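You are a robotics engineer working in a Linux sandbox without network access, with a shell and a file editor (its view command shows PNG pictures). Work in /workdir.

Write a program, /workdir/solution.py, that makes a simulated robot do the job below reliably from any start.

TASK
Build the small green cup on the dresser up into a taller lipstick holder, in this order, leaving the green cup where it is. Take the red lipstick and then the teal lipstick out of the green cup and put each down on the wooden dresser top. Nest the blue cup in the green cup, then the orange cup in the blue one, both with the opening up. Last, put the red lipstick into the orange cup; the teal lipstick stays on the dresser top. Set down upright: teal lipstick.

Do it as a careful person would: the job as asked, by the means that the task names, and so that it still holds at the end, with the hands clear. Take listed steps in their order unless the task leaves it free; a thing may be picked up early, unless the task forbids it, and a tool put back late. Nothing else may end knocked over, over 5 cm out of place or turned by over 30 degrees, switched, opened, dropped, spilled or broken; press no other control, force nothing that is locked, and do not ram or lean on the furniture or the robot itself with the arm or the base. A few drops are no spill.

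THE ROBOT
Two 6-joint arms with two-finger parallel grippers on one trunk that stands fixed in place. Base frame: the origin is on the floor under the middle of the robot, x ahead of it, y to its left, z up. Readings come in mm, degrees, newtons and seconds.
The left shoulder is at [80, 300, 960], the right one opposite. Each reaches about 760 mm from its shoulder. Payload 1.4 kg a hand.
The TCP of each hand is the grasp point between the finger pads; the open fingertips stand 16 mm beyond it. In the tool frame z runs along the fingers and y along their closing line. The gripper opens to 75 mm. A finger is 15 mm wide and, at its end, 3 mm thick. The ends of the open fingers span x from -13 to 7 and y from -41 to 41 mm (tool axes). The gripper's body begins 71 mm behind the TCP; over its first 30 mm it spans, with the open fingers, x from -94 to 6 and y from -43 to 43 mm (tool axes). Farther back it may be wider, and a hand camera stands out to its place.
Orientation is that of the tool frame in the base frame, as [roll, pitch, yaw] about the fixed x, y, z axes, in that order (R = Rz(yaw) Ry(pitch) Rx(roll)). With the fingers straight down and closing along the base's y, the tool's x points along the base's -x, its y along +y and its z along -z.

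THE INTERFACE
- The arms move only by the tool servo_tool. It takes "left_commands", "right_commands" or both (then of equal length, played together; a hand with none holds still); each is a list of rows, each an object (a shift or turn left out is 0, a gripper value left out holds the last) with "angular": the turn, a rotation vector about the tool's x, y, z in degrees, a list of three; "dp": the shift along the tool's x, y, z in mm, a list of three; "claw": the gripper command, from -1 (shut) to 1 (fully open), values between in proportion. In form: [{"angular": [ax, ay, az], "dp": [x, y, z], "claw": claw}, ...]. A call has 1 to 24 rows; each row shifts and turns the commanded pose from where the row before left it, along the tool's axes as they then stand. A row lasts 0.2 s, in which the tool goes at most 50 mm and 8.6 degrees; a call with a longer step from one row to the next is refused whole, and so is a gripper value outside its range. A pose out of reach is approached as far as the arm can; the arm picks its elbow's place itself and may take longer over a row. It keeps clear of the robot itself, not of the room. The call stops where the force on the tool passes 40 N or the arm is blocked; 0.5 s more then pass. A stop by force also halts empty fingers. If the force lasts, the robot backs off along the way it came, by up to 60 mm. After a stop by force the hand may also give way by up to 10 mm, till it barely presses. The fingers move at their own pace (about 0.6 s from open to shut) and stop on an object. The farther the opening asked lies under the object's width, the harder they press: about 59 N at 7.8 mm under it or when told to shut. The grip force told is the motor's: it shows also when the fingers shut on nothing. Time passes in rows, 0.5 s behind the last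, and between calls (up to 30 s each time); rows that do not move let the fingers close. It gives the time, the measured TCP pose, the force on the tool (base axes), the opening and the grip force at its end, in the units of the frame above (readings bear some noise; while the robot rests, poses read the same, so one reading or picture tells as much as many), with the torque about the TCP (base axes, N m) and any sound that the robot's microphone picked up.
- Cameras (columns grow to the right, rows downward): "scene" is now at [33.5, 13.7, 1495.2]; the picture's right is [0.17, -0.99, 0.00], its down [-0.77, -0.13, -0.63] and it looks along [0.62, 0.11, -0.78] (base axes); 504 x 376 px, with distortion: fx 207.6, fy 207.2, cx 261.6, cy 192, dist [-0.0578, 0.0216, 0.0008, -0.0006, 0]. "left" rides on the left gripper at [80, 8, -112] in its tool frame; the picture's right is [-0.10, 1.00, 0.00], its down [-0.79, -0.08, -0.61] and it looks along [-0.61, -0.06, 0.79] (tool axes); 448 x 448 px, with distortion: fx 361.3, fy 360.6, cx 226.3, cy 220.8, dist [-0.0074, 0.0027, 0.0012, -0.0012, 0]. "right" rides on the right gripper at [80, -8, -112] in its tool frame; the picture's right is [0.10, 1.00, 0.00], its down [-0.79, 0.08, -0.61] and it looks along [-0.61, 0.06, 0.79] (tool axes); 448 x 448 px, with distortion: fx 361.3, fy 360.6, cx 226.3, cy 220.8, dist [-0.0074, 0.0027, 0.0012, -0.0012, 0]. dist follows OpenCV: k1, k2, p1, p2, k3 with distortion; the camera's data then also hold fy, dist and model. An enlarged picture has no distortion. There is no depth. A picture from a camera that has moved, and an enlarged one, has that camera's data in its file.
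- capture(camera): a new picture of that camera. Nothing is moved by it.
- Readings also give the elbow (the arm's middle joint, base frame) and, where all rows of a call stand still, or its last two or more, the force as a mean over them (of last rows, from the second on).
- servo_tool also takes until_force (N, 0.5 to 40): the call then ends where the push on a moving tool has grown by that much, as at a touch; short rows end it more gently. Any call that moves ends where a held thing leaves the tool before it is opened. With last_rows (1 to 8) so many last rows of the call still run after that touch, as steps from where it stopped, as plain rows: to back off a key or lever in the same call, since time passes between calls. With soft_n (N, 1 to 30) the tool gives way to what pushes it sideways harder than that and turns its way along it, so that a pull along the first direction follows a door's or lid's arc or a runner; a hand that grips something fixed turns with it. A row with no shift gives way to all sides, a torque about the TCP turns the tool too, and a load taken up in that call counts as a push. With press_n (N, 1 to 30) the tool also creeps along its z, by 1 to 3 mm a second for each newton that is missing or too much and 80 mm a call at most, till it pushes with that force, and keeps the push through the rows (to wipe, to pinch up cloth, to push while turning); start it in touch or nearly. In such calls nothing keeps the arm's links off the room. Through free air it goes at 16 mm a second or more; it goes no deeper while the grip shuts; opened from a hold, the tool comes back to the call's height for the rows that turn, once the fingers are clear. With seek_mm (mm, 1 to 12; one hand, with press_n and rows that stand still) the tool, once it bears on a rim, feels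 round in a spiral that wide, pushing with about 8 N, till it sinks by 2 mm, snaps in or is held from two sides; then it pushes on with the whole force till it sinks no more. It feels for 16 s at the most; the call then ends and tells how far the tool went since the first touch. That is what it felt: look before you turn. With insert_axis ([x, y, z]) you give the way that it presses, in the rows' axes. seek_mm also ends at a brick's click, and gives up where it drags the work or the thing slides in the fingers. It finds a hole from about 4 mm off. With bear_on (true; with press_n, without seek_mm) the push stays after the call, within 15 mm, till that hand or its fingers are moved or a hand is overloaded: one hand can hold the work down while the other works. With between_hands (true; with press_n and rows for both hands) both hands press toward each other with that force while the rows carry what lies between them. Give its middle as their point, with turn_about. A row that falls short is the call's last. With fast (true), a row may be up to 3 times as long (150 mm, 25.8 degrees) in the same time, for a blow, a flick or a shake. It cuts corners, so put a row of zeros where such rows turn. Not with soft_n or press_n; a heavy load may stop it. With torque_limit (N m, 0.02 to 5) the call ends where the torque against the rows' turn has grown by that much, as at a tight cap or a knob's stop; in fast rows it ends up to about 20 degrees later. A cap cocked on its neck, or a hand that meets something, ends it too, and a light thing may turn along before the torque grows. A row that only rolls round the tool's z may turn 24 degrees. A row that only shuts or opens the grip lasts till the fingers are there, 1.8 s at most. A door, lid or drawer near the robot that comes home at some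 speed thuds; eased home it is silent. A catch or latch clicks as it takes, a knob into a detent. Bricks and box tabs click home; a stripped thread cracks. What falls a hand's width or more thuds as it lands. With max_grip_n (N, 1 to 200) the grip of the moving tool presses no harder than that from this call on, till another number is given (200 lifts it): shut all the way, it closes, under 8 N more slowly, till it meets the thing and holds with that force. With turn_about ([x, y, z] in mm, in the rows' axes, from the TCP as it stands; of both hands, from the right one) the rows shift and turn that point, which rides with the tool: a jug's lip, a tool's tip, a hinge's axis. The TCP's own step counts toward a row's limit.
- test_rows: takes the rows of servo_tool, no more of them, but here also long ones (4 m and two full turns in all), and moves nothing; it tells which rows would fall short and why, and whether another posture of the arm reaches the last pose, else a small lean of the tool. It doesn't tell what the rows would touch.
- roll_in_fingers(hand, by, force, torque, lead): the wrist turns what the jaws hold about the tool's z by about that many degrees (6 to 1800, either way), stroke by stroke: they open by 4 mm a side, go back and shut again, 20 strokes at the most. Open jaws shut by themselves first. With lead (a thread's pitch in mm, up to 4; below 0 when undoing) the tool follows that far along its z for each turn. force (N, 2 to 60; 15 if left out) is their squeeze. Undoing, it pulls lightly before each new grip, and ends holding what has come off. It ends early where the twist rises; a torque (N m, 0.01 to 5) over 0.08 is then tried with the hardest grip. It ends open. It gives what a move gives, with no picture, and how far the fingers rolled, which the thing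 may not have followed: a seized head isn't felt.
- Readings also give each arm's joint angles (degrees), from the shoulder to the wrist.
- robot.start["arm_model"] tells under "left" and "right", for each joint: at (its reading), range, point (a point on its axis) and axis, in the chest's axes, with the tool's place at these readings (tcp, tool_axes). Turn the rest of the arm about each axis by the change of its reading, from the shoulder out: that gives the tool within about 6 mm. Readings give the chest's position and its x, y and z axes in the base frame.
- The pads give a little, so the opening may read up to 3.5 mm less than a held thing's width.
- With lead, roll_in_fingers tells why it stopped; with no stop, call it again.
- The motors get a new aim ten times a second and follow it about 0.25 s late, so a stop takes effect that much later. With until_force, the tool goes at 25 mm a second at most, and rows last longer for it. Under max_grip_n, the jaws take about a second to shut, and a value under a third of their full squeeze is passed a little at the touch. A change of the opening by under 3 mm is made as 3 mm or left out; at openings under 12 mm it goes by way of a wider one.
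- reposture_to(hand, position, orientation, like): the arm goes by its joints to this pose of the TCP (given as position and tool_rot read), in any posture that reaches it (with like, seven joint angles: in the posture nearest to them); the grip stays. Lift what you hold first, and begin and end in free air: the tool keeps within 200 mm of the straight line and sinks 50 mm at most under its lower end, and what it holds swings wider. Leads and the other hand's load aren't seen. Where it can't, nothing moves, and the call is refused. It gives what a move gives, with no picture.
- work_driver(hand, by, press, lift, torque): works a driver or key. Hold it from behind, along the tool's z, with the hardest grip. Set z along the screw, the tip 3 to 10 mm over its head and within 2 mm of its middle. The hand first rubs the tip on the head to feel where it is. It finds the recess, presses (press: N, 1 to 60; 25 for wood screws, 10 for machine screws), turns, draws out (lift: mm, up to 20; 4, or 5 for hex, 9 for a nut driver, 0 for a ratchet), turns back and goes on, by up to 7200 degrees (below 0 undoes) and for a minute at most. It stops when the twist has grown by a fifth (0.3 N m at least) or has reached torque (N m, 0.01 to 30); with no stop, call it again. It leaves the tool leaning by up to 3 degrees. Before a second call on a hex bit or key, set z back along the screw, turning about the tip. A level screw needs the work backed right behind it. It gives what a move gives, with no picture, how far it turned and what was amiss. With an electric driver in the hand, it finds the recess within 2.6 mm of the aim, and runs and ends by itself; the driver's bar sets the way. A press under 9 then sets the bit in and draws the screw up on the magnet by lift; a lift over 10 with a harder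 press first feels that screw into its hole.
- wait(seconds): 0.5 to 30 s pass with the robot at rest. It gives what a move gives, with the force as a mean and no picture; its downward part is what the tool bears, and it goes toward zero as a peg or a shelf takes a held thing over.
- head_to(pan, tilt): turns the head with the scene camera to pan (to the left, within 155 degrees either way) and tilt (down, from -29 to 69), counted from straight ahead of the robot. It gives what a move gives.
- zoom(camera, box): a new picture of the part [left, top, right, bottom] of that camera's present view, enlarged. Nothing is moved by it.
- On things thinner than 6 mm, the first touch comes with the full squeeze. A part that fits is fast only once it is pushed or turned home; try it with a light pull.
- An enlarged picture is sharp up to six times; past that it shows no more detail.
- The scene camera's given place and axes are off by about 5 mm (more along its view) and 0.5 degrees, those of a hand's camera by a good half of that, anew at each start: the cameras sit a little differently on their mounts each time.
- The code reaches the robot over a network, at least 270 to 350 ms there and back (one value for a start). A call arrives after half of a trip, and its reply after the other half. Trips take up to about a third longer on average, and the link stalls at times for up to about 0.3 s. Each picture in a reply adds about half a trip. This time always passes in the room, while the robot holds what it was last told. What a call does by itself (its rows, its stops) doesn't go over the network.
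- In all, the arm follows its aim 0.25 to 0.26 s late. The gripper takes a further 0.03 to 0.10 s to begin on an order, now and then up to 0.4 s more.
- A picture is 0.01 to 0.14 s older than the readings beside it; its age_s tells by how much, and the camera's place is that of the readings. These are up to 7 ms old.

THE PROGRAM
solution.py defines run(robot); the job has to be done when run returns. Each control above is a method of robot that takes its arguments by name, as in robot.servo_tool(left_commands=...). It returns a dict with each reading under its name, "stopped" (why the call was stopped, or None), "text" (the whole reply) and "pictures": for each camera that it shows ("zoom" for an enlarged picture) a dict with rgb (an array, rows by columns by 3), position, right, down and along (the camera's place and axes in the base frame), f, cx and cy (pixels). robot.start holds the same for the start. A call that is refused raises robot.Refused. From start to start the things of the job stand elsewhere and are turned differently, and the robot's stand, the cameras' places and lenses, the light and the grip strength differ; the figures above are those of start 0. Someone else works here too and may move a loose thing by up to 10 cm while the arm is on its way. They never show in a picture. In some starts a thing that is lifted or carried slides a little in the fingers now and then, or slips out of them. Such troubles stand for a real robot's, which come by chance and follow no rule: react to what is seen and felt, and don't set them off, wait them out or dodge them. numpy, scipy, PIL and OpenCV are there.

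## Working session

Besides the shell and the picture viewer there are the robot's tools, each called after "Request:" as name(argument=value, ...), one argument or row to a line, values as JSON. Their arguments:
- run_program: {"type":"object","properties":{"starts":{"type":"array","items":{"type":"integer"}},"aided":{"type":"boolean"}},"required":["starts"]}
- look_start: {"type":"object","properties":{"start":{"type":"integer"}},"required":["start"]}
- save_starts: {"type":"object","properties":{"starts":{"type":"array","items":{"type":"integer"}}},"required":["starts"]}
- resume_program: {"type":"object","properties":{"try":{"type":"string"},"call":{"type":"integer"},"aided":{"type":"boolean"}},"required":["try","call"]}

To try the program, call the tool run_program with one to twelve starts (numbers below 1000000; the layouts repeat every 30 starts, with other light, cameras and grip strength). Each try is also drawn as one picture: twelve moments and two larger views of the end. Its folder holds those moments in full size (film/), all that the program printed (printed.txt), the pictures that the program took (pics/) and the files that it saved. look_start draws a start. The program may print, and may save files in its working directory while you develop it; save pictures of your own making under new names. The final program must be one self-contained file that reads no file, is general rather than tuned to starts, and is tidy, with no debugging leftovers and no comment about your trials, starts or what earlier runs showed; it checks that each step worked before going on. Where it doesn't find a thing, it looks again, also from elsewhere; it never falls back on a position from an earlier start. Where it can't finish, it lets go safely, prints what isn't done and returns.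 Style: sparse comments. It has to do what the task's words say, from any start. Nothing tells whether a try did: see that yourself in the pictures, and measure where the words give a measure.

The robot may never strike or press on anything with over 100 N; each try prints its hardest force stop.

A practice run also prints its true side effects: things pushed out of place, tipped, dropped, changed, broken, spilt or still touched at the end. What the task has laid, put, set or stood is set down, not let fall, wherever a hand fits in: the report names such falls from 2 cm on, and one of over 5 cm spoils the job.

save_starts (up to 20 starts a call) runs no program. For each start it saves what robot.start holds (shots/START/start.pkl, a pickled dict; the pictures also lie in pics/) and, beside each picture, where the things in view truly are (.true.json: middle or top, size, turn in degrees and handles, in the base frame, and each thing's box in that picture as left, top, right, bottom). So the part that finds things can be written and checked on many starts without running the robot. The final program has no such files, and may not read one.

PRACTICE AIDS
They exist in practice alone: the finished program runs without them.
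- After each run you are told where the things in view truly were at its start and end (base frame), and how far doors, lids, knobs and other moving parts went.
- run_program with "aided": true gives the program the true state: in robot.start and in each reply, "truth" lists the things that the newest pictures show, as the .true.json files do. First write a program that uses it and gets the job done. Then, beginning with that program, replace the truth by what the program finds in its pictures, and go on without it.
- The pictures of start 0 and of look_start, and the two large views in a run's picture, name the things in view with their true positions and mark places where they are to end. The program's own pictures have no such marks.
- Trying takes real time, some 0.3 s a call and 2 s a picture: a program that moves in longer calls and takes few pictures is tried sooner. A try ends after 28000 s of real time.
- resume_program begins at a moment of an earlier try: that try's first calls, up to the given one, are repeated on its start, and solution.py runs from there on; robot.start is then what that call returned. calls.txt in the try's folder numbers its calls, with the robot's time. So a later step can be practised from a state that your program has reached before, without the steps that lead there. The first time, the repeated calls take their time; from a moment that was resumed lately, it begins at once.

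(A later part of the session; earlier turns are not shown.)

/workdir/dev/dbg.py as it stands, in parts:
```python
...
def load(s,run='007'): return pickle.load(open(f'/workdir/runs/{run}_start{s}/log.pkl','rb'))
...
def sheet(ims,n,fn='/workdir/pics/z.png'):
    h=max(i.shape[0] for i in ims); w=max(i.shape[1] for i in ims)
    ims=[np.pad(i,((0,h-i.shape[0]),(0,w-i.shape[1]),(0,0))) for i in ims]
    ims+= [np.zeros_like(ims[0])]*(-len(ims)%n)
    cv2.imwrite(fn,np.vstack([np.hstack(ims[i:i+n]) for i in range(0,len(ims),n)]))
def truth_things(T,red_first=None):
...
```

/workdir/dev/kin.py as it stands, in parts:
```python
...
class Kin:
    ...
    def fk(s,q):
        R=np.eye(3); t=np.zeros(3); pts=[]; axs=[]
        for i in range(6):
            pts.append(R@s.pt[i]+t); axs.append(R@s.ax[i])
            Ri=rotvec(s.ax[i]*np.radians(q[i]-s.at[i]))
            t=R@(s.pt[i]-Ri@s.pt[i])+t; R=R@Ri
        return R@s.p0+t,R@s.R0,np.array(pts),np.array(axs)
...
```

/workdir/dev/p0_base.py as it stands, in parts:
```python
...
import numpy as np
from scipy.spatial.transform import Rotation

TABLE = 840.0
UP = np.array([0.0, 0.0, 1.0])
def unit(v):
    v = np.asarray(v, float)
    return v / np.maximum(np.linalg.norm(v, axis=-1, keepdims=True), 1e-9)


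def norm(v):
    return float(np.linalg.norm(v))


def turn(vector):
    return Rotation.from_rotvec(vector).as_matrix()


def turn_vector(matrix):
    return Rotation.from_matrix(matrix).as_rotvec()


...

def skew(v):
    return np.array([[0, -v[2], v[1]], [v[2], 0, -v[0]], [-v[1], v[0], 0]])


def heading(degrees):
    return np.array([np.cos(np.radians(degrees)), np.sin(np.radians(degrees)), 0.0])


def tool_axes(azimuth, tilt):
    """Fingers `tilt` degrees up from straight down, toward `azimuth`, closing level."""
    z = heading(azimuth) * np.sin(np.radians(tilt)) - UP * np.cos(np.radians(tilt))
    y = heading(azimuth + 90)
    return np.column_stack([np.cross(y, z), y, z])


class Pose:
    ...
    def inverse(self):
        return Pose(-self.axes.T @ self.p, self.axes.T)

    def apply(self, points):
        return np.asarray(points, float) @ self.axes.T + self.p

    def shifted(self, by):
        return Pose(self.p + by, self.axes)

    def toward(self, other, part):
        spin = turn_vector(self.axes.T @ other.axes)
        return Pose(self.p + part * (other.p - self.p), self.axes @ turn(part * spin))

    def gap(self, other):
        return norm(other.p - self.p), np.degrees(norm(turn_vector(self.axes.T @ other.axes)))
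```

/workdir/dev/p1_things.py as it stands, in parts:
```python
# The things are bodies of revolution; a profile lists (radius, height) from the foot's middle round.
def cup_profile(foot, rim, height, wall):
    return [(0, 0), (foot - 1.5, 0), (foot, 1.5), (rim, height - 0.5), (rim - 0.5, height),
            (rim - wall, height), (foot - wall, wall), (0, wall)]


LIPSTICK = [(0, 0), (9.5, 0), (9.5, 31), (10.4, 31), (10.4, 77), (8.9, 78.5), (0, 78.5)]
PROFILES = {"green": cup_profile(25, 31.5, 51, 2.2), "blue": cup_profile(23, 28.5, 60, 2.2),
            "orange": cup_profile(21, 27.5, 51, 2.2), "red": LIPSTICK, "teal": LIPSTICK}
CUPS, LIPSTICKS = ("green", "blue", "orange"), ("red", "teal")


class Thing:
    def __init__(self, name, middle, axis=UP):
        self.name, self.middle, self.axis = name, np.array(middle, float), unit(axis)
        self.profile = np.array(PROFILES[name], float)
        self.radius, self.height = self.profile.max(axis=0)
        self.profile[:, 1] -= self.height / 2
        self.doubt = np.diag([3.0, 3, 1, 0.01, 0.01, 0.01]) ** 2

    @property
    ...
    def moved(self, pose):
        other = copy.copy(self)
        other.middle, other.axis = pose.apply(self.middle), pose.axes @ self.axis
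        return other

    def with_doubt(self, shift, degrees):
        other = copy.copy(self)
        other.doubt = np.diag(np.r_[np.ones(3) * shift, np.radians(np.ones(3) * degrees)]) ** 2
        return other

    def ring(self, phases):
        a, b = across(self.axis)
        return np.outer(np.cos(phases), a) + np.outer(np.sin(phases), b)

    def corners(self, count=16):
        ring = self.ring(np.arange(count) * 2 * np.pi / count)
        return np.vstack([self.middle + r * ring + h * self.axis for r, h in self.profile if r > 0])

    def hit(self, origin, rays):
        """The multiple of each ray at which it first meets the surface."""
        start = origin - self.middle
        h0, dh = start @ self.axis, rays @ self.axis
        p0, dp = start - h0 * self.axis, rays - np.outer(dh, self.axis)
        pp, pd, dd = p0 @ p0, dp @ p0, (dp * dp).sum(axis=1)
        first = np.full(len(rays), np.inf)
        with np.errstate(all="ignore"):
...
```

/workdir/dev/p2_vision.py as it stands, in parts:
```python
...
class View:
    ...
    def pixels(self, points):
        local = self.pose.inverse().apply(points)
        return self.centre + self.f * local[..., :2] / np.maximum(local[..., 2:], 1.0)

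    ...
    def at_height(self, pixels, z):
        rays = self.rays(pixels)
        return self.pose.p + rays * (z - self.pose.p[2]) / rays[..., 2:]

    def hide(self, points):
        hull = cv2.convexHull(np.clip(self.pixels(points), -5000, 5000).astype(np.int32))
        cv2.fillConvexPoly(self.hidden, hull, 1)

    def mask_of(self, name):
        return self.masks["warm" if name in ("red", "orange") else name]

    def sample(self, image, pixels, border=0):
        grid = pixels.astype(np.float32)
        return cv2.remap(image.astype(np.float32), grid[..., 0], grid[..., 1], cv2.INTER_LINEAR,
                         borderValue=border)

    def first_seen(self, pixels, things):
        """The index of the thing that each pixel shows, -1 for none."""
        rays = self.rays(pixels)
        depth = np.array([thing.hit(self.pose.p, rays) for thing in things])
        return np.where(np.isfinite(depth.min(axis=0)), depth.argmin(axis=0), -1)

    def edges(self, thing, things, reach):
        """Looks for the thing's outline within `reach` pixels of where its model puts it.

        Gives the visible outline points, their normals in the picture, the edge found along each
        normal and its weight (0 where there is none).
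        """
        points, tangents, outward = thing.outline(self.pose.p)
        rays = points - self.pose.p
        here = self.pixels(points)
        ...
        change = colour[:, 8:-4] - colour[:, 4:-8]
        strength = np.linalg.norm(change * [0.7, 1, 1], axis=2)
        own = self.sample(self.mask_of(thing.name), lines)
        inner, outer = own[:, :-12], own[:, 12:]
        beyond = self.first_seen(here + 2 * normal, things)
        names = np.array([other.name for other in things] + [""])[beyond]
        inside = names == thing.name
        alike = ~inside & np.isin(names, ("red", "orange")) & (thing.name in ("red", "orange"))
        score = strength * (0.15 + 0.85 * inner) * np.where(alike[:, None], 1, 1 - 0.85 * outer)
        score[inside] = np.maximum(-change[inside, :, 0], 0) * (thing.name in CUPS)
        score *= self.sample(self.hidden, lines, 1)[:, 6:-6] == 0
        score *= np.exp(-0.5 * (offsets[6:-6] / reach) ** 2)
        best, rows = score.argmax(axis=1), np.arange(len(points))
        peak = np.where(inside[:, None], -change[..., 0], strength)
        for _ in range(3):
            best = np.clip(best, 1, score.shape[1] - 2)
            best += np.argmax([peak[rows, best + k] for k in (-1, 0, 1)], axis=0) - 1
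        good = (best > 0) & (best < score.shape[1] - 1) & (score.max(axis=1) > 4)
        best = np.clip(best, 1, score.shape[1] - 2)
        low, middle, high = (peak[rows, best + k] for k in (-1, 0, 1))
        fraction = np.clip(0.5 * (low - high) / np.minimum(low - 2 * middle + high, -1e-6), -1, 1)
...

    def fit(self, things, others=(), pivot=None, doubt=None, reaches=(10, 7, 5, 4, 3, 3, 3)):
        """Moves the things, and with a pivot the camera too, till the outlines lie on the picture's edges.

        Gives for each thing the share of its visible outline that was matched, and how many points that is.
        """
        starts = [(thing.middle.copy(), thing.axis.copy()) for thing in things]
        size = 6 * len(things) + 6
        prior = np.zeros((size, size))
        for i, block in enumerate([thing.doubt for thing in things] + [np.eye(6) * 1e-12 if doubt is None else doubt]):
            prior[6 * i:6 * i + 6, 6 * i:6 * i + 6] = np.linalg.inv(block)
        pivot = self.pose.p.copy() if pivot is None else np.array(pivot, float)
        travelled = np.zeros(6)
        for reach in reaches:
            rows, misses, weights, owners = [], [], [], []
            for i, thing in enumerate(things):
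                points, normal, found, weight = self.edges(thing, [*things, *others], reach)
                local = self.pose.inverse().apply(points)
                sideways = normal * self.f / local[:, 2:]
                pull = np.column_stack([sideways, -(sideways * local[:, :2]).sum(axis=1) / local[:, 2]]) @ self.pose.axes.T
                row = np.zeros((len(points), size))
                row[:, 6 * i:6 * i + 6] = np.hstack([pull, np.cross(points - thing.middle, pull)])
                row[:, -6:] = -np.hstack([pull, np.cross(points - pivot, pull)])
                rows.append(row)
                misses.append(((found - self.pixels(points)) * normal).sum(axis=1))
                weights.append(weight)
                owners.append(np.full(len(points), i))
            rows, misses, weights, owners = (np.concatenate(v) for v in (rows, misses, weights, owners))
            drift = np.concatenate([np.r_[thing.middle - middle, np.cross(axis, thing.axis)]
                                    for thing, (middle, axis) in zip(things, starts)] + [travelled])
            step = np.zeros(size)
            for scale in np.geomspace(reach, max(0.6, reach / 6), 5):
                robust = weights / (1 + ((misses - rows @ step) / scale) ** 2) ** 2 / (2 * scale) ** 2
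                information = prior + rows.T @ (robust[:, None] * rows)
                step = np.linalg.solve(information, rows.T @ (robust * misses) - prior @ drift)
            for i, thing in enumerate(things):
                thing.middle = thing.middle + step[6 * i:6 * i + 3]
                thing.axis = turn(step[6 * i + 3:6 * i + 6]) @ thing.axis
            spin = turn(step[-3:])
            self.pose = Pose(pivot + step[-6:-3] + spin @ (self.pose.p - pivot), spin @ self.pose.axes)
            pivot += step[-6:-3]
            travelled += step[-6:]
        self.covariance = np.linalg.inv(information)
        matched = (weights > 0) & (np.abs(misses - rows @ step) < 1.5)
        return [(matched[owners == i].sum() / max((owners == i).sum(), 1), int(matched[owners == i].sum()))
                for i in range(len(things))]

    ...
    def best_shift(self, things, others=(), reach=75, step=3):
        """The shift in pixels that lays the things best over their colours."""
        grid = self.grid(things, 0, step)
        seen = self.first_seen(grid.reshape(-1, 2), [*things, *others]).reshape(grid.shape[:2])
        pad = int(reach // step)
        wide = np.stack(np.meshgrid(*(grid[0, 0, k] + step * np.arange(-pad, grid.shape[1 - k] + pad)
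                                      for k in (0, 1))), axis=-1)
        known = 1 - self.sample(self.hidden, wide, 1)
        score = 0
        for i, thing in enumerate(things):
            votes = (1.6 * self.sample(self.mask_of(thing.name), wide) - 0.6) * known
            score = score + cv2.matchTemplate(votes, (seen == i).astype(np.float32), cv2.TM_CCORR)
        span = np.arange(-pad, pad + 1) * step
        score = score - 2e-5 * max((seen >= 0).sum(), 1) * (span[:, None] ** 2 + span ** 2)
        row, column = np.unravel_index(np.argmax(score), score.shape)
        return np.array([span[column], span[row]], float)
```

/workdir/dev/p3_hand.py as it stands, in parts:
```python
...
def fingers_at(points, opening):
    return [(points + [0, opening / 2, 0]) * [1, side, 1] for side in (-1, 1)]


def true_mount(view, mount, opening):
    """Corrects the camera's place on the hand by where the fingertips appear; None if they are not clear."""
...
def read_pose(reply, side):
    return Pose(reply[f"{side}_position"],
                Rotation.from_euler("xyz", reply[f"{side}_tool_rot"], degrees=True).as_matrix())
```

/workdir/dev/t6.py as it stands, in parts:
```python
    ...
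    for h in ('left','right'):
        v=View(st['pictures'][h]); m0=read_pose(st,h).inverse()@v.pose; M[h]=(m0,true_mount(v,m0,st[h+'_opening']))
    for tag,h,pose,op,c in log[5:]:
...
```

View /workdir/pics/z.png

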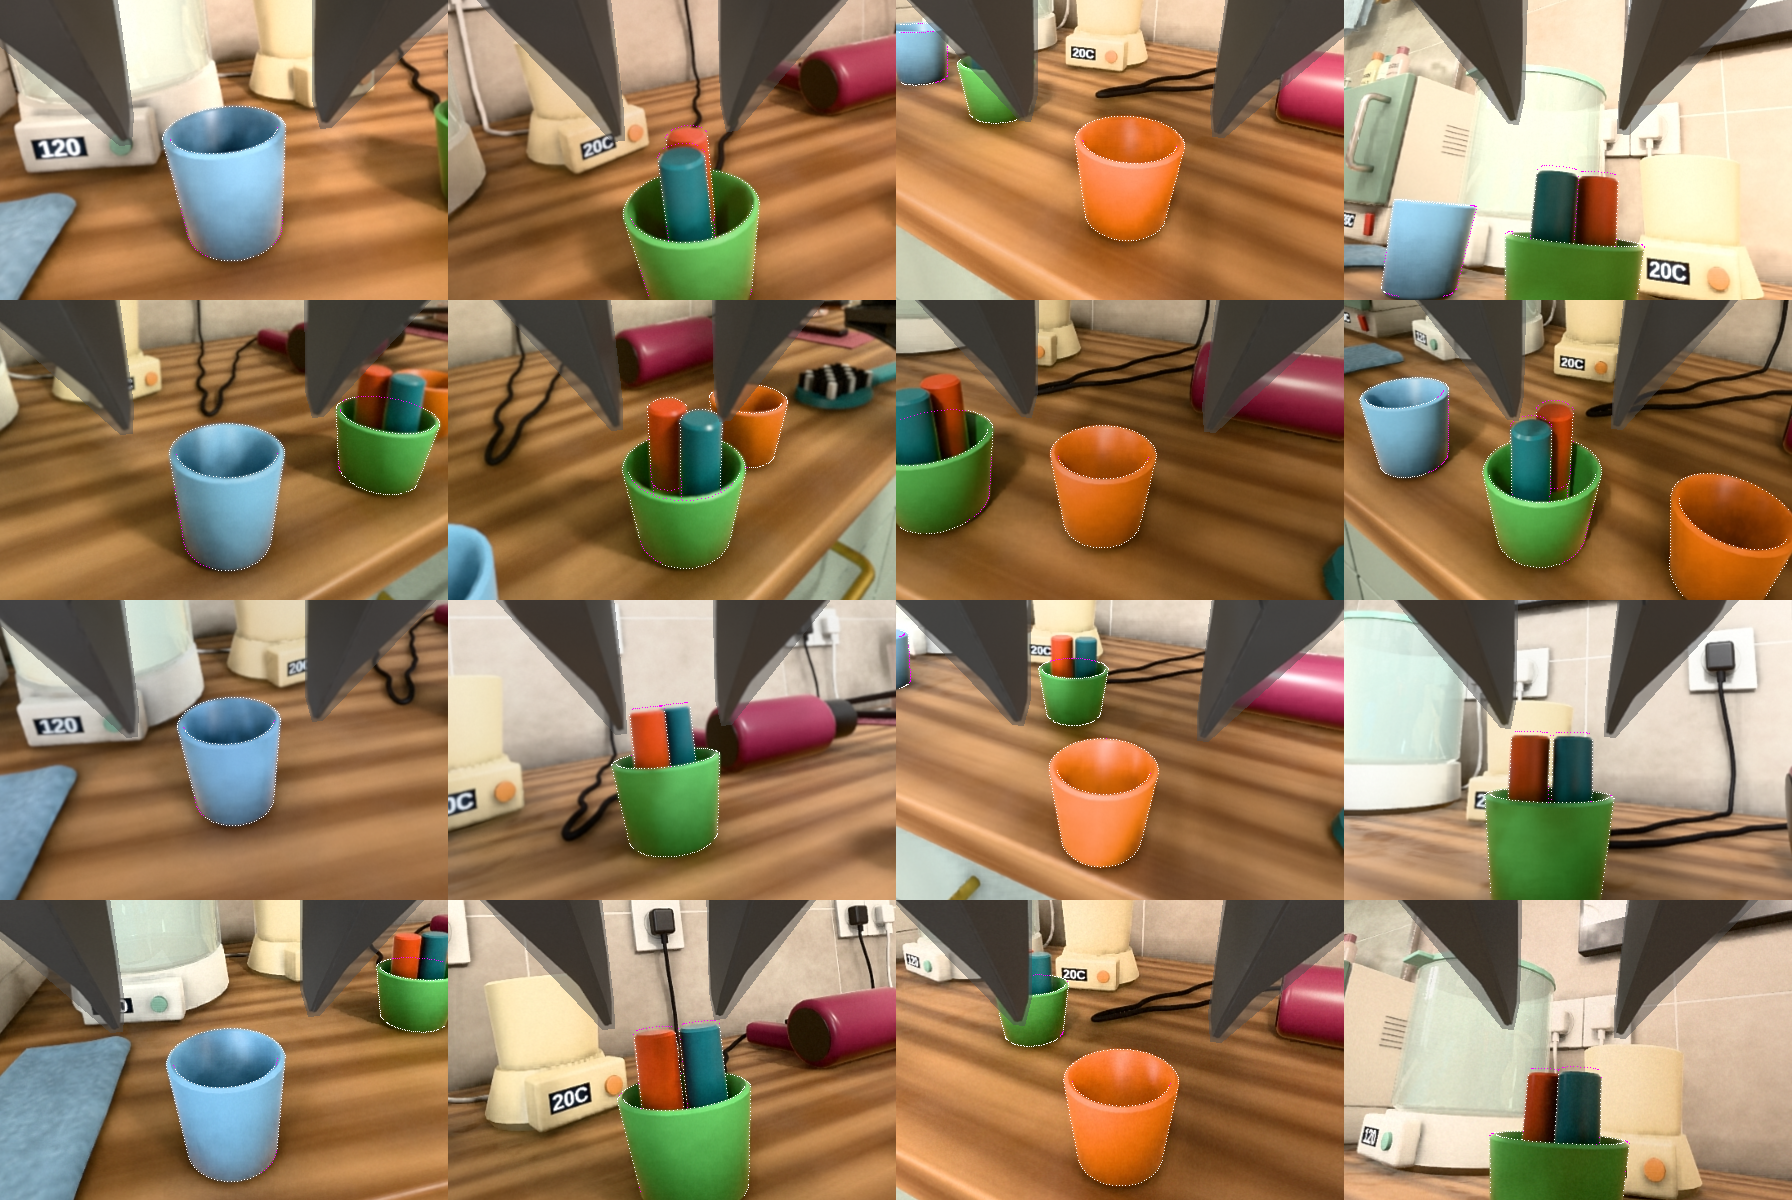

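```bash
cd /workdir/dev; python3 - <<'E'
s=open('p1_things.py').read()
a=s.index('# The things are'); b=s.index('class Thing')
s='''# The things are bodies of revolution; a profile lists (radius, height) from the foot's middle round.
def cup_profile(foot, rim, height, wall):
    return [(0, 0), (foot - 2, 0), (foot, 2), (rim, height - 0.5), (rim - 0.5, height),
            (rim - wall, height), (foot - wall, 2.5), (0, 2.5)]


LIPSTICK = [(0, 0), (9.5, 0), (9.5, 29.5), (10.4, 29.5), (10.4, 75.5), (8.9, 77), (0, 77)]
CAP_LENGTH = 47.5
PROFILES = {"green": cup_profile(26.8, 33, 49.2, 2.9), "blue": cup_profile(25.2, 30, 58.3, 3.3),
            "orange": cup_profile(23.2, 29, 48.3, 3.7), "red": LIPSTICK, "teal": LIPSTICK}
CUPS, LIPSTICKS = ("green", "blue", "orange"), ("red", "teal")
# How far above a cup's foot the next cup comes to rest in it.
SEAT = {("blue", "green"): 9.0, ("orange", "blue"): 26.0, ("orange", "green"): 2.5}


'''+s[b:]
s=s.replace('''        self.doubt = np.diag([3.0, 3, 1, 0.01, 0.01, 0.01]) ** 2
''','''        self.holder = None
        self.doubt = doubt(1.5, 0.3)
''')
a=s.index('    def with_doubt'); b=s.index('    def ring')
s=s[:a]+'''    def with_doubt(self, shift, degrees):
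        other = copy.copy(self)
        other.doubt = doubt(shift, degrees)
        return other

    def seat(self, name):
        """Where the middle of that thing lies when it is in this cup."""
        height = max(h for r, h in PROFILES[name])
        return self.foot + self.axis * (SEAT.get((name, self.name), 2.5) + height / 2)

    def distance(self, points):
        """How far the points are from the thing, taken as solid."""
        local = points - self.middle
        h = local @ self.axis
        radius = np.interp(h, [-self.height / 2, self.height / 2], [self.profile[2, 0], self.radius])
        side = np.sqrt(np.maximum((local * local).sum(axis=-1) - h * h, 0)) - radius
        end = np.abs(h) - self.height / 2
        return np.hypot(np.maximum(side, 0), np.maximum(end, 0)) + np.minimum(np.maximum(side, end), 0)

'''+s[b:]
open('p1_things.py','w').write(s)
s=open('p0_base.py').read()
s=s.replace('''def skew(v):
    return np.array([[0, -v[2], v[1]], [v[2], 0, -v[0]], [-v[1], v[0], 0]])
''','''def doubt(shift, degrees):
    """The covariance of a shift and a turn."""
    return np.diag(np.r_[np.ones(3) * shift, np.radians(np.ones(3) * degrees)]) ** 2
''').replace('from scipy.spatial','from scipy import ndimage\nfrom scipy.spatial')
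s+='''class Setback(Exception):
    """A step has failed; the job goes on from a fresh look."""


'''
open('p0_base.py','w').write(s)
s=open('p2_vision.py').read()
s=s.replace('''    def fit(self, things, others=(), pivot=None, doubt=None,''','''    def fit(self, things, others=(), pivot=None, play=None,''').replace('[np.eye(6) * 1e-12 if doubt is None else doubt]','[np.eye(6) * 1e-12 if play is None else play]')
s=s.replace('''        score = strength * (0.15 + 0.85 * inner) * np.where(alike[:, None], 1, 1 - 0.85 * outer)
''','''        score = strength * (0.15 + 0.85 * inner) * np.where(alike[:, None], 1, 1 - 0.85 * outer)
        if thing.name in LIPSTICKS:
            metal = (thing.top - points) @ thing.axis > CAP_LENGTH + 0.5
            score[metal] = 0.4 * strength[metal]
''')
s=s.replace('''        score[inside] = np.maximum(-change[inside, :, 0], 0) * (thing.name in CUPS)
''','''        inside &= thing.name in CUPS
        score[inside] = np.maximum(-change[inside, :, 0], 0)
''')
a=s.index('    def first_seen'); b=s.index('    def edges')
s=s[:a]+'''    def first_seen(self, pixels, things, coloured=False):
        """The index of the thing that each pixel shows, -1 for none (or, if asked, for a lipstick's metal base)."""
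        rays = self.rays(pixels.reshape(-1, 2))
        depth = np.array([thing.hit(self.pose.p, rays) for thing in things])
        seen = np.where(np.isfinite(depth.min(axis=0)), depth.argmin(axis=0), -1)
        for i, thing in enumerate(things):
            if coloured and thing.name in LIPSTICKS:
                mine = np.flatnonzero(seen == i)
                points = self.pose.p + rays[mine] * depth[i, mine, None]
                seen[mine[(thing.top - points) @ thing.axis > CAP_LENGTH]] = -1
        return seen.reshape(pixels.shape[:-1])

'''+s[b:]
s=s.replace("seen = self.first_seen(grid.reshape(-1, 2), [*things, *others]).reshape(grid.shape[:2])","seen = self.first_seen(grid, [*things, *others], coloured=True)")
s+='''    def overlap(self, thing, others=(), cells=40):
        """How well the thing's model covers the patch of its colour, from 0 to 1."""
        span = np.ptp(self.pixels(thing.corners()), axis=0).max()
        grid = self.grid([thing], 0.2 * span, 1.4 * span / cells)
        known = self.sample(self.hidden, grid, 1) == 0
        seen = self.first_seen(grid, [thing, *others], coloured=True)
        own = (self.sample(self.mask_of(thing.name), grid) > 0.5) & known & (seen < 1)
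        foreign = sum(self.sample(self.masks[name], grid) for name in PROFILES if name != thing.name) > 0.5
        mine = (seen == 0) & known
        covering = mine & foreign & ~own
        return (mine & own).sum() / max((mine | own).sum() - 0.8 * covering.sum(), 10)


'''
s=s.replace("        return np.array([span[column], span[row]], float)\n\n\n","        return np.array([span[column], span[row]], float)\n\n")
open('p2_vision.py','w').write(s)
E
cat > p4_arm.py <<'E'
class Arm:
    """One arm. Its poses are where the hand truly is, as far as the hand camera has shown."""

    def __init__(self, robot, side):
        self.robot, self.side, self.reply = robot, side, robot.start
        model, joints = robot.start["arm_model"][side], [0, 1, 3, 4, 5, 6]
        chest = Pose(robot.start["chest position"], np.array(robot.start["chest axes"]).T)
        points, axes = chest.apply(model["point"])[joints], np.array(model["axis"])[joints] @ chest.axes.T
        tool = chest @ Pose(model["tcp"], np.array(model["tool_axes"]).T)
        wrist = points[4] + axes[4] * ((points[5] - points[4]) @ axes[4])
        self.base = np.r_[points[0, :2], points[1, 2]]
        self.links = [norm(b - a) for a, b in zip([self.base, *points[1:4]], [*points[1:4], wrist])]
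        self.wrist = tool.inverse().apply(wrist)
        angles, _, own_axes = self.posture(tool.p, tool.axes)
        signs = np.sign((own_axes * axes).sum(axis=1))
        room = np.array(model["range"])[joints] - np.array(model["at"])[joints, None]
        self.limits = np.sort(angles[:, None] + signs[:, None] * room, axis=1)
        # What the readings miss: an angle at each joint, and a shift between the arm and the head camera.
        self.error = np.r_[np.radians([0, -0.3, -0.5, -1, 0, 0]), 0, 0, 0]
        self.error_doubt = np.diag(np.r_[np.radians([1, 1, 1.5, 2, 2.5, 3]), 7, 7, 3]) ** 2
        self.last_look = self.read
        self.command, self.lag = self.read, np.zeros(3)
        view = View(robot.start["pictures"][side])
        self.given_mount = self.read.inverse() @ view.pose
        self.mount = true_mount(view, self.given_mount, self.opening)
        self.held = None
        self.rest = Pose([300, self.base[1] * 1.15, TABLE + 110], tool_axes(np.sign(self.base[1]) * 5, 25))

    @property
    def read(self):
        return read_pose(self.reply, self.side)

    @property
    def opening(self):
        return self.reply[f"{self.side}_opening"]

    @property
    def pose(self):
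        return self.corrected(self.read)

    def posture(self, p, axes):
        """Angles, places and axes of the joints for tool poses; the elbow's angle goes past 0 out of reach."""
        def dot(a, b):
            return (a * b).sum(axis=-1)

        def in_plane(elevation):
            return out * np.cos(elevation)[..., None] + UP * np.sin(elevation)[..., None]

        offset, upper, fore, palm = self.links
        x, z, wrist = axes[..., 0], axes[..., 2], p + axes @ self.wrist
        out = unit((wrist - self.base) * [1, 1, 0])
        side = np.cross(UP, out)
        pitch = np.arctan2(z[..., 2], dot(z, out))
        shoulder, cuff = self.base + offset * out, wrist - palm * in_plane(pitch)
        cosine = (dot(cuff - shoulder, cuff - shoulder) - upper ** 2 - fore ** 2) / (2 * upper * fore)
        bend = np.arccos(np.clip(cosine, -1, 1))
        lift = (np.arctan2(cuff[..., 2] - shoulder[..., 2], dot(cuff - shoulder, out))
                + np.arctan2(fore * np.sin(bend), upper + fore * np.cos(bend)))
        swivel = np.cross(side, in_plane(pitch))
        angles = [np.arctan2(out[..., 1], out[..., 0]), lift, 3 * np.maximum(cosine - 1, 0) - bend, pitch - lift + bend,
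                  -np.arcsin(np.clip(dot(z, side), -1, 1)), np.arctan2(dot(np.cross(swivel, x), z), dot(swivel, x))]
        places = [self.base + 0 * out, shoulder, shoulder + upper * in_plane(lift), cuff, wrist, wrist]
        return (np.degrees(np.stack(angles, axis=-1)), np.stack(places, axis=-2),
                np.stack([UP + 0 * out, -side, -side, -side, swivel, z], axis=-2))

    def strain(self, angles):
        """A cost that grows as joints near their ends or the elbow straightens."""
        room = np.minimum(angles - self.limits[:, 0], self.limits[:, 1] - angles).min(axis=-1)
        return shortfall(room - 4, 10) + 2 * shortfall(-angles[..., 2] - 16, 22) + 0.15 * (angles[..., 4] / 60) ** 2

    def error_map(self, pose):
        _, places, axes = self.posture(pose.p, pose.axes)
        return np.hstack([np.vstack([np.cross(axes, pose.p - places).T, axes.T]), np.eye(6, 3)])

    def corrected(self, read):
        error = self.error_map(read) @ self.error
        return Pose(read.p + error[:3], turn(error[3:]) @ read.axes)

    def as_read(self, pose):
        read = pose
        for _ in range(4):
            error = self.error_map(read) @ self.error
            read = Pose(pose.p - error[:3], turn(-error[3:]) @ pose.axes)
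        return read

    def send(self, waypoints, pace, **options):
        """Takes the command through the waypoints, easing in and out of each leg; pace is in mm a row."""
        rows = []
        for goal in waypoints:
            start = self.command
            shift, degrees = start.gap(goal)
            count = int(np.ceil(max(shift / pace, degrees / min(6, pace / 4 + 1), 1e-3)))
            steps = np.ones(count) if count < 3 else np.r_[0.3, 0.7, np.ones(count - 2), 0.7, 0.3]
            for part in np.cumsum(steps) / steps.sum():
                pose = start.toward(goal, part)
                step = self.command.inverse() @ pose
                rows.append({"dp": step.p.tolist(), "angular": np.degrees(turn_vector(step.axes)).tolist()})
                self.command = pose
        for first in range(0, len(rows), 24):
            self.reply = self.robot.servo_tool(**{f"{self.side}_commands": rows[first:first + 24]}, **options)
            stopped = self.reply["stopped"] or next((key for key in self.reply if "out of reach" in key), None)
            if stopped:
                self.settle()
                self.command = self.read.shifted(self.lag)
                return stopped
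        self.settle()
        return None

    def settle(self):
        for _ in range(6):
            before = self.read
            self.reply = self.robot.wait(seconds=0.5)
            if before.gap(self.read)[0] < 0.5:
                break

    def move(self, waypoints, pace=30):
        stopped = self.send([self.as_read(pose).shifted(self.lag) for pose in waypoints], pace)
        if stopped:
            raise Setback(f"the {self.side} arm was stopped: {stopped}")
        self.lag += 0.4 * (self.command.p - self.read.p - self.lag)

    def home_in(self, pose, tolerance=1.0, pace=10):
        """Brings the hand to the pose by adding to the command what the soft joints fall short."""
        goal = self.as_read(pose)
        for attempt in range(6):
            shift, spin = goal.p - self.read.p, turn_vector(goal.axes @ self.read.axes.T)
            if norm(shift) < tolerance * (1 + 0.15 * attempt) and np.degrees(norm(spin)) < 1.5:
                break
            stopped = self.send([Pose(self.command.p + shift, turn(spin) @ self.command.axes)], pace)
            if stopped:
                raise Setback(f"the {self.side} arm was stopped: {stopped}")

    def grip(self, opening, **options):
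        rows = [{"claw": float(np.clip(opening / 37.5 - 1, -1, 1))}]
        self.reply = self.robot.servo_tool(**{f"{self.side}_commands": rows}, **options)
        self.settle()

    def view(self):
        """A picture of the hand camera, placed in tool axes, with the hand itself masked."""
        picture = self.robot.capture(camera=self.side)["pictures"][self.side]
        view = View(picture)
        if self.mount is None and self.opening > 70:
            self.mount = true_mount(view, self.given_mount, self.opening)
        view.pose = self.mount or self.given_mount
        for corners in [*fingers_at(FINGER_CORNERS, self.opening), BODY_CORNERS]:
            view.hide(corners)
        return view

    def look(self, things, focus=()):
        """Learns from a picture where the hand and what it holds truly are. Fails if the focus is not seen."""
        view, hand = self.view(), self.pose
        mount, carried = view.pose, []
        if self.held:
            self.find_held(view, [thing.moved(hand.inverse()) for thing in things])
            carried = [self.held]
        shift, degrees = self.read.gap(self.last_look)
        loosen = min(0.25 + shift / 400 + degrees / 60, 1.0)
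        error_doubt = self.error_doubt + np.diag(np.r_[np.radians([0.4, 0.4, 0.5, 1, 1, 1]), 2, 2, 2] * loosen) ** 2
        error_map = self.error_map(self.read)
        play = error_map @ error_doubt @ error_map.T

        def fit(group, reaches):
            now = view.pose @ mount.inverse()
            others = [thing for thing in things if thing.name not in {t.name for t in group}]
            return view.fit(group, others + [thing.moved(now) for thing in carried], hand, mount, play, reaches)

        view.pose = hand @ mount
        in_sight = [thing for thing in things if view.outline_count(thing, things + [t.moved(hand) for t in carried]) > 25]
        main = [thing for thing in in_sight if thing in focus] or in_sight[:1] * (not focus)
        if not main:
            if focus:
                raise Setback(f"the {focus[0].name} one is out of the hand camera's sight")
            return False
        pixel = view.pixels(main[0].middle)
        blur = view.f[0] * np.sqrt(np.trace(play[:3, :3])) / norm(main[0].middle - view.pose.p)
        shift = view.best_shift(main, [t for t in things if t not in main] + [t.moved(hand) for t in carried],
                                reach=float(np.clip(4 * blur, 24, 90)))
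        depth = view.pose.inverse().apply(main[0].middle)[2]
        view.pose = view.pose.shifted((view.rays(pixel) - view.rays(pixel + shift)) * depth)
        group = [copy.copy(thing) for thing in main]
        matches = fit(group, (12, 9, 7, 5, 4, 3, 3))
        if min(share for share, _ in matches) < 0.35 or max(share for share, _ in matches) < 0.55:
            if focus:
                raise Setback(f"the {focus[0].name} one is not where it was")
            return False
        rest = [copy.copy(thing) for thing in in_sight if thing not in main and thing.name in CUPS]
        if rest:
            before = view.pose, view.covariance
            wider = [copy.copy(thing) for thing in group] + rest
            more = fit(wider, (20, 14, 9, 6, 4, 3, 3))
            if min(share for share, _ in more[len(main):]) > 0.5 and more[0][0] > matches[0][0] - 0.1:
                group = wider
            else:
                view.pose, view.covariance = before
        for thing, fitted in zip(main, group):
            thing.middle, thing.axis = fitted.middle, fitted.axis
        true = view.pose @ mount.inverse()
        gain = error_doubt @ error_map.T @ np.linalg.inv(play)
        self.error = self.error + gain @ np.r_[true.p - hand.p, turn_vector(true.axes @ hand.axes.T)]
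        self.error_doubt = error_doubt - gain @ (play - view.covariance[-6:, -6:]) @ gain.T
        self.last_look = self.read
        return True

    def find_held(self, view, others):
        held = self.held.with_doubt([6, 1, 6], [2, 8, 2])
        pixel, depth = view.pixels(held.middle), view.pose.inverse().apply(held.middle)[2]
        shift = view.best_shift([held], others, reach=40, step=2)
        held.middle = held.middle + (view.rays(pixel + shift) - view.rays(pixel)) * depth * [1, 0, 1]
        (share, _), = view.fit([held], others, reaches=(16, 12, 9, 7, 5, 4, 3, 3))
        if share < 0.35:
            raise Setback(f"the {held.name} one is not seen in the hand")
        self.held = held


E
python3 - <<'E'
s=open('/workdir/dev/p2_vision.py').read()
s=s.replace("def fit(self, things, others=(), pivot=None, play=None, reaches","def fit(self, things, others=(), hand=None, mount=None, play=None, reaches")
s=s.replace('''"""Moves the things, and with a pivot the camera too, till the outlines lie on the picture's edges.
''','''"""Moves the things till their outlines lie on the picture's edges.

        A camera on a hand moves too, the hand being thought at `hand` with the covariance `play`.''').replace("`play`.\n\n","`play`.\n")
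s=s.replace('''        pivot = self.pose.p.copy() if pivot is None else np.array(pivot, float)
        travelled = np.zeros(6)
        for reach in reaches:
''','''        hand, mount = hand or self.pose, mount or Pose(np.zeros(3), np.eye(3))
        for reach in reaches:
            now = self.pose @ mount.inverse()
''')
s=s.replace("np.cross(points - pivot, pull)","np.cross(points - now.p, pull)")
s=s.replace("in zip(things, starts)] + [travelled])","in zip(things, starts)]\n                                   + [now.p - hand.p, turn_vector(now.axes @ hand.axes.T)])")
s=s.replace('''            spin = turn(step[-3:])
            self.pose = Pose(pivot + step[-6:-3] + spin @ (self.pose.p - pivot), spin @ self.pose.axes)
            pivot += step[-6:-3]
            travelled += step[-6:]
''','''            self.pose = Pose(now.p + step[-6:-3], turn(step[-3:]) @ now.axes) @ mount
''')
s=s.replace("    def fit(self","""    def outline_count(self, thing, things):
        return len(self.edges(thing, things, 2)[0])

    def fit(self""")
open('/workdir/dev/p2_vision.py','w').write(s)
s=open('/workdir/dev/p0_base.py').read()
s=s.replace('def heading(','''def shortfall(have, want):
    """A cost: 0 with the wanted margin, 1 with none, and steeply more below that."""
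    return np.maximum(1 - have / want, 0) ** 2 + 6 * np.maximum(-have / want, 0)


def heading(''')
open('/workdir/dev/p0_base.py','w').write(s)
E
cat > p5_survey.py <<'E'
def placed(name, middle, axis=UP, holder=None):
    """A thing at rest, with the doubt that goes with the way it rests."""
    thing = Thing(name, middle, axis)
    thing.holder = holder
    if holder:
        thing.doubt = doubt([8, 8, 1], 8) if name in LIPSTICKS else doubt([2, 2, 8], 4)
    else:
        thing.doubt = doubt([10, 10, 0.3], 0.2) if abs(thing.axis[2]) > 0.9 else doubt([10, 10, 0.3], [1, 1, 15])
    return thing


def lying(name, place, azimuth):
    thing = Thing(name, place)
    taper = (thing.radius - thing.profile[2, 0]) / thing.height * (name in CUPS)
    return placed(name, [*place[:2], TABLE + thing.radius - taper * thing.height / 2], heading(azimuth) + taper * UP)


class Ground:
    """The dresser top as the head camera shows it: bare wood, and room that other things may fill."""
    CELL = 5.0
    LOW = np.array([350.0, -550.0, TABLE])

    def __init__(self, view, things):
        x, y, z = (low + self.CELL * np.arange(n) for low, n in zip(self.LOW, (110, 230, 44)))
        points = np.stack(np.meshgrid(x, y, z, indexing="ij"), axis=-1)
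        bare = view.masks["wood"].astype(np.uint8)
        for thing in things:
            hull = cv2.convexHull(view.pixels(thing.corners()).astype(np.int32))
            cv2.fillConvexPoly(bare, hull, 1)
            cv2.polylines(bare, [hull], True, 1, 9)
        bare = cv2.morphologyEx(bare, cv2.MORPH_OPEN, np.ones((3, 3), np.uint8))
        free = view.sample(bare, view.pixels(points).reshape(len(x), -1, 2)).reshape(points.shape[:3]) > 0.5
        wood = free[..., 0]
        runs = ndimage.minimum_filter1d(wood, 9, axis=0)
        self.edge = float(np.median(x[runs.argmax(axis=0)[runs.any(axis=0)]]))
        on_top = (x > self.edge + 5)[:, None]
        filled = np.logical_and.accumulate(~free, axis=2) & on_top[..., None]
        self.room = ndimage.distance_transform_edt(~filled) * self.CELL
        self.bare = ndimage.distance_transform_edt(wood & on_top) * self.CELL
        self.places = points[:, :, 0]

    def lookup(self, field, points):
        index = np.round((points[..., :field.ndim] - self.LOW[:field.ndim]) / self.CELL).astype(int)
        return field[tuple(np.moveaxis(np.clip(index, 0, np.array(field.shape) - 1), -1, 0))]

    def height(self, points):
        """How far the points are from the dresser and its handles."""
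        return np.hypot(np.maximum(points[..., 2] - TABLE, 0), np.maximum(self.edge - 50 - points[..., 0], 0)) \
            + np.minimum(points[..., 2] - TABLE, 0) * (points[..., 0] > self.edge - 50)


class Head:
    def __init__(self, robot):
        self.robot, self.shift, self.aim = robot, None, None

    def turn_to(self, pan, tilt):
        if self.aim != (pan, tilt):
            self.robot.head_to(pan=pan, tilt=tilt)
            self.robot.wait(seconds=0.5)
            self.wide = View(self.robot.capture(camera="scene")["pictures"]["scene"])
            self.aim = (pan, tilt)

    def zoom(self, point, width):
        half = np.array([width, width * self.wide.size[1] / self.wide.size[0]]) / 2
        middle = np.clip(self.wide.pixels(point), half, self.wide.size - half)
        box = [int(v) for v in np.r_[middle - half, middle + half]]
        view = View(self.robot.zoom(camera="scene", box=box)["pictures"]["zoom"])
        if self.shift is not None:
            view.pose = view.pose.shifted(self.shift)
        return view

    def guesses(self, view, name, found, near=None):
        """Ways in which the thing could lie under the patches of its colour, the likeliest first."""
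        shape = Thing(name, np.zeros(3))
        cups = [cup for cup in found if cup.name in CUPS and cup.lean < 30]
        guesses = [placed(name, cup.seat(name), cup.axis, cup.name) for cup in cups if (name, cup.name) in SEAT]
        mask = cv2.morphologyEx(view.masks[name].astype(np.uint8), cv2.MORPH_OPEN, np.ones((3, 3), np.uint8))
        count, labels, stats, middles = cv2.connectedComponentsWithStats(mask)
        for i in 1 + np.argsort(-stats[1:, 4])[:8]:
            place = view.at_height(middles[i], TABLE + 30)
            scale = view.f[0] / norm(place - view.pose.p)
            fill = stats[i, 4] / scale ** 2 / (2 * shape.radius * shape.height)
            if not 0.06 < fill < 3 or not 350 < place[0] < 950 or (near is not None and norm(place - near) > 90):
                continue
            rows, columns = np.nonzero(labels == i)
            upper = rows <= rows.min() + 1.3 * shape.radius * scale
            crown = np.array([columns[upper].mean(), rows.min() + 0.72 * shape.radius * scale])
            inset = (shape.height - CAP_LENGTH) / 2 * (name in LIPSTICKS)
            guesses.append(placed(name, view.at_height(middles[i], TABLE + shape.height / 2 + inset) - inset * UP))
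            if name in CUPS:
                guesses.append(placed(name, guesses[-1].middle, -UP))
            else:
                guesses.append(placed(name, view.at_height(crown, TABLE + shape.height) - UP * shape.height / 2))
                for cup in cups:
                    top = view.at_height(crown, cup.seat(name)[2] + shape.height / 2)
                    if norm((top - cup.middle)[:2]) < 55:
                        for foot in (top - UP * shape.height, cup.seat(name) - UP * shape.height / 2):
                            if norm((foot - cup.middle)[:2]) < 20:
                                guesses.append(placed(name, (top + foot) / 2, top - foot, cup.name))
            for azimuth in range(0, 360, 20):
                place = view.at_height(middles[i], TABLE + shape.radius) - inset * heading(azimuth)
                guesses.append(lying(name, place, azimuth))
        scores = [view.overlap(guess, found, cells=24) + 0.08 * (guess.lean < 30) for guess in guesses]
        return [guesses[i] for i in np.argsort(scores)[::-1] if scores[i] > 0.2]

    def find(self, overview, name, found, views):
        """The thing as a close view shows it, and that view; None if there is no such thing."""
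        tried = []
        for rough in self.guesses(overview, name, found):
            if len(tried) == 3:
                break
            if any(norm(rough.middle - place) < 70 for place in tried):
                continue
            tried.append(rough.middle)
            view = next((v for v in views if (np.abs(v.pixels(rough.corners()) - v.size / 2) < v.size / 2 - 25).all()), None)
            if view is None:
                view = self.zoom(rough.middle, 84)
                views.append(view)
            guesses = self.guesses(view, name, found, rough.middle)
            upright, fallen = ([g for g in guesses if (g.lean < 30) == kind][:4] for kind in (True, False))
            best, best_score = None, 0.5
            for guess in upright + fallen:
                (share, _), = view.fit([guess], found, reaches=(12, 8, 5, 4, 3))
                score = 0.5 * share + 0.5 * view.overlap(guess, found) + 0.05 * (guess.lean < 30)
                if score > best_score:
                    best, best_score = guess, score
            if best:
                return best, view
        return None

    def survey(self):
        """Finds the things and the free ground; what is not found is looked for from other angles."""
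        found, views_of = [], {}
        ground = None
        for pan, tilt, width in ((3, 48, 250), (25, 50, 250), (-25, 50, 250)):
            self.turn_to(pan, tilt)
            middle = heading(pan) * 620 + UP * TABLE
            overview, views = self.zoom(middle, width), []
            for name in ("green", "blue", "orange", "teal", "red"):
                result = None if name in views_of else self.find(overview, name, found, views)
                if result:
                    found.append(result[0])
                    views_of[name] = result[1]
            if self.shift is None:
                self.calibrate(found, views_of, [overview, *views])
            ground = ground or Ground(overview, found)
            if len(found) == len(PROFILES):
                break
        for thing in found:
            view = views_of[thing.name]
            view.fit([thing], [other for other in found if other is not thing], reaches=(5, 4, 3, 3))
            free = thing.holder or thing.lean > 30
            thing.doubt = view.covariance[:6, :6] * 2 * bool(free) + doubt([1.5, 1.5, 0.5], 0.3)
        return {thing.name: thing for thing in found}, ground

    def calibrate(self, found, views_of, views):
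        """Corrects the camera's distance from the dresser top by the sizes at which the cups appear."""
        shifts = []
        for cup in found:
            if cup.name in CUPS and cup.lean < 5 and not cup.holder:
                view, loose = views_of[cup.name], cup.with_doubt(20, 0.2)
                view.fit([loose], [other for other in found if other is not cup], reaches=(5, 4, 3, 3))
                ray = loose.middle - view.pose.p
                shifts.append(ray / ray[2] * (cup.middle[2] - loose.middle[2]))
        self.shift = np.median(shifts, axis=0) if shifts else np.zeros(3)
        for view in views:
            view.pose = view.pose.shifted(self.shift)
        for thing in found:
            ray = thing.middle + self.shift - views[0].pose.p
            thing.middle = thing.middle + self.shift - ray / ray[2] * self.shift[2]


E
cat > t7.py <<'E'
from dbg import *
import time
class Fake:
    def __init__(s,log): s.log=log; s.start={}
    def head_to(s,**k): pass
    def wait(s,**k): pass
    def capture(s,camera): return {'pictures':{'scene':s.log[0][4]}}
    def zoom(s,camera,box):
        if box[2]-box[0]>150: return {'pictures':{'zoom':s.log[1][4]}}
        w=View(s.log[0][4]); P=w.at_height(np.array([box[0]+box[2],box[1]+box[3]])/2,870)
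        c=min((l[4] for l in s.log[2:5]),key=lambda c:norm(View(c).pixels(P)-[252,188]))
        return {'pictures':{'zoom':c}}
ims=[]
for s in (0,5,14,23):
    log,T,moves,st=load(s)
    h=Head(Fake(log)); t=time.time()
    th,g=h.survey(); t0=truth_things(T)
    print(s,round(time.time()-t,1),h.shift.round(1),g.edge,[(n,t.holder,(t.middle-t0[n].middle).round(1).tolist(),round(t.lean,1)) for n,t in th.items()])
    ims.append(log[1][4]['rgb'][...,::-1])
    H=(g.room==0).sum(2)*5
    ims.append(cv2.resize(cv2.applyColorMap(H[::-1,::-1].astype(np.uint8),cv2.COLORMAP_TURBO),None,fx=2.2,fy=2.2,interpolation=0))
    ims.append(cv2.resize(cv2.applyColorMap((g.bare[::-1,::-1]*2).astype(np.uint8),cv2.COLORMAP_TURBO),None,fx=2.2,fy=2.2,interpolation=0))
    class R: start=st
    a=Arm(R,'left'); from kin import Kin
    K=Kin(st['arm_model']['left'],np.array(st['chest position']))
print(a.links,a.wrist,a.limits.round(0).tolist())
q=np.array([20,40,60,30,120,40.]); p,R_,pts,axs=K.fk(q); ang,pl,ax=a.posture(p,R_); print(ang.round(1),(np.abs((ax*axs).sum(1))).round(3), (K.range-q[:,None]).round(0).tolist(),(a.limits-ang[:,None]).round(0).tolist())
sheet(ims,3)
E
python3 t7.py
```

```text
0 1.6 [-11.1  -2.1  11.1] 535.0 [('green', None, [1.0, -7.4, -0.0], 0.1), ('blue', None, [1.2, -7.0, -0.1], 0.1), ('orange', None, [2.2, -8.0, -0.0], 0.1), ('teal', None, [3.4, -6.6, -4.0], 0.0), ('red', 'green', [0.6, -7.5, -1.5], 0.2)]
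5 1.1 [ 3.1 -0.2 -4.1] 445.0 [('green', None, [5.7, 1.4, 0.1], 0.2), ('blue', None, [6.9, 1.9, 0.1], 0.1), ('orange', None, [6.2, 1.1, 0.0], 0.2), ('teal', 'green', [5.0, 1.0, -1.4], 0.5)]
14 1.3 [-0.9  0.2  0.9] 535.0 [('green', None, [2.8, 11.4, -0.0], 0.1), ('blue', None, [2.9, 12.6, 0.1], 0.2), ('orange', None, [3.3, 10.4, -0.1], 0.1), ('teal', 'green', [2.2, 10.7, -1.6], 2.3), ('red', 'green', [1.9, 11.5, -1.5], 1.8)]
23 1.1 [ 7.8  2.2 -8.4] 535.0 [('green', None, [2.0, 6.3, 0.0], 0.1), ('blue', None, [1.1, 6.2, 0.1], 0.1), ('orange', None, [8.8, 5.8, 1.9], 82.7), ('teal', None, [4.7, 6.0, -4.0], 0.0)]
[20.000249998437518, 263.9910036345936, 252.25282951832273, 74.01453817555614] [-4.40331779e+01 -5.09834193e-03 -1.66255231e+02] [[-173.0, 148.0], [-28.0, 178.0], [-161.0, 12.0], [-102.0, 74.0], [-88.0, 88.0], [-118.0, 118.0]]
[-20.   50.  -46.2 -43.8 -30.  -40. ] [1. 1. 1. 1. 1. 1.] [[-168.0, 153.0], [-128.0, 78.0], [-58.0, 115.0], [-118.0, 58.0], [-118.0, 58.0], [-158.0, 78.0]] [[-153.0, 168.0], [-78.0, 128.0], [-115.0, 58.0], [-58.0, 118.0], [-58.0, 118.0], [-78.0, 158.0]]
```

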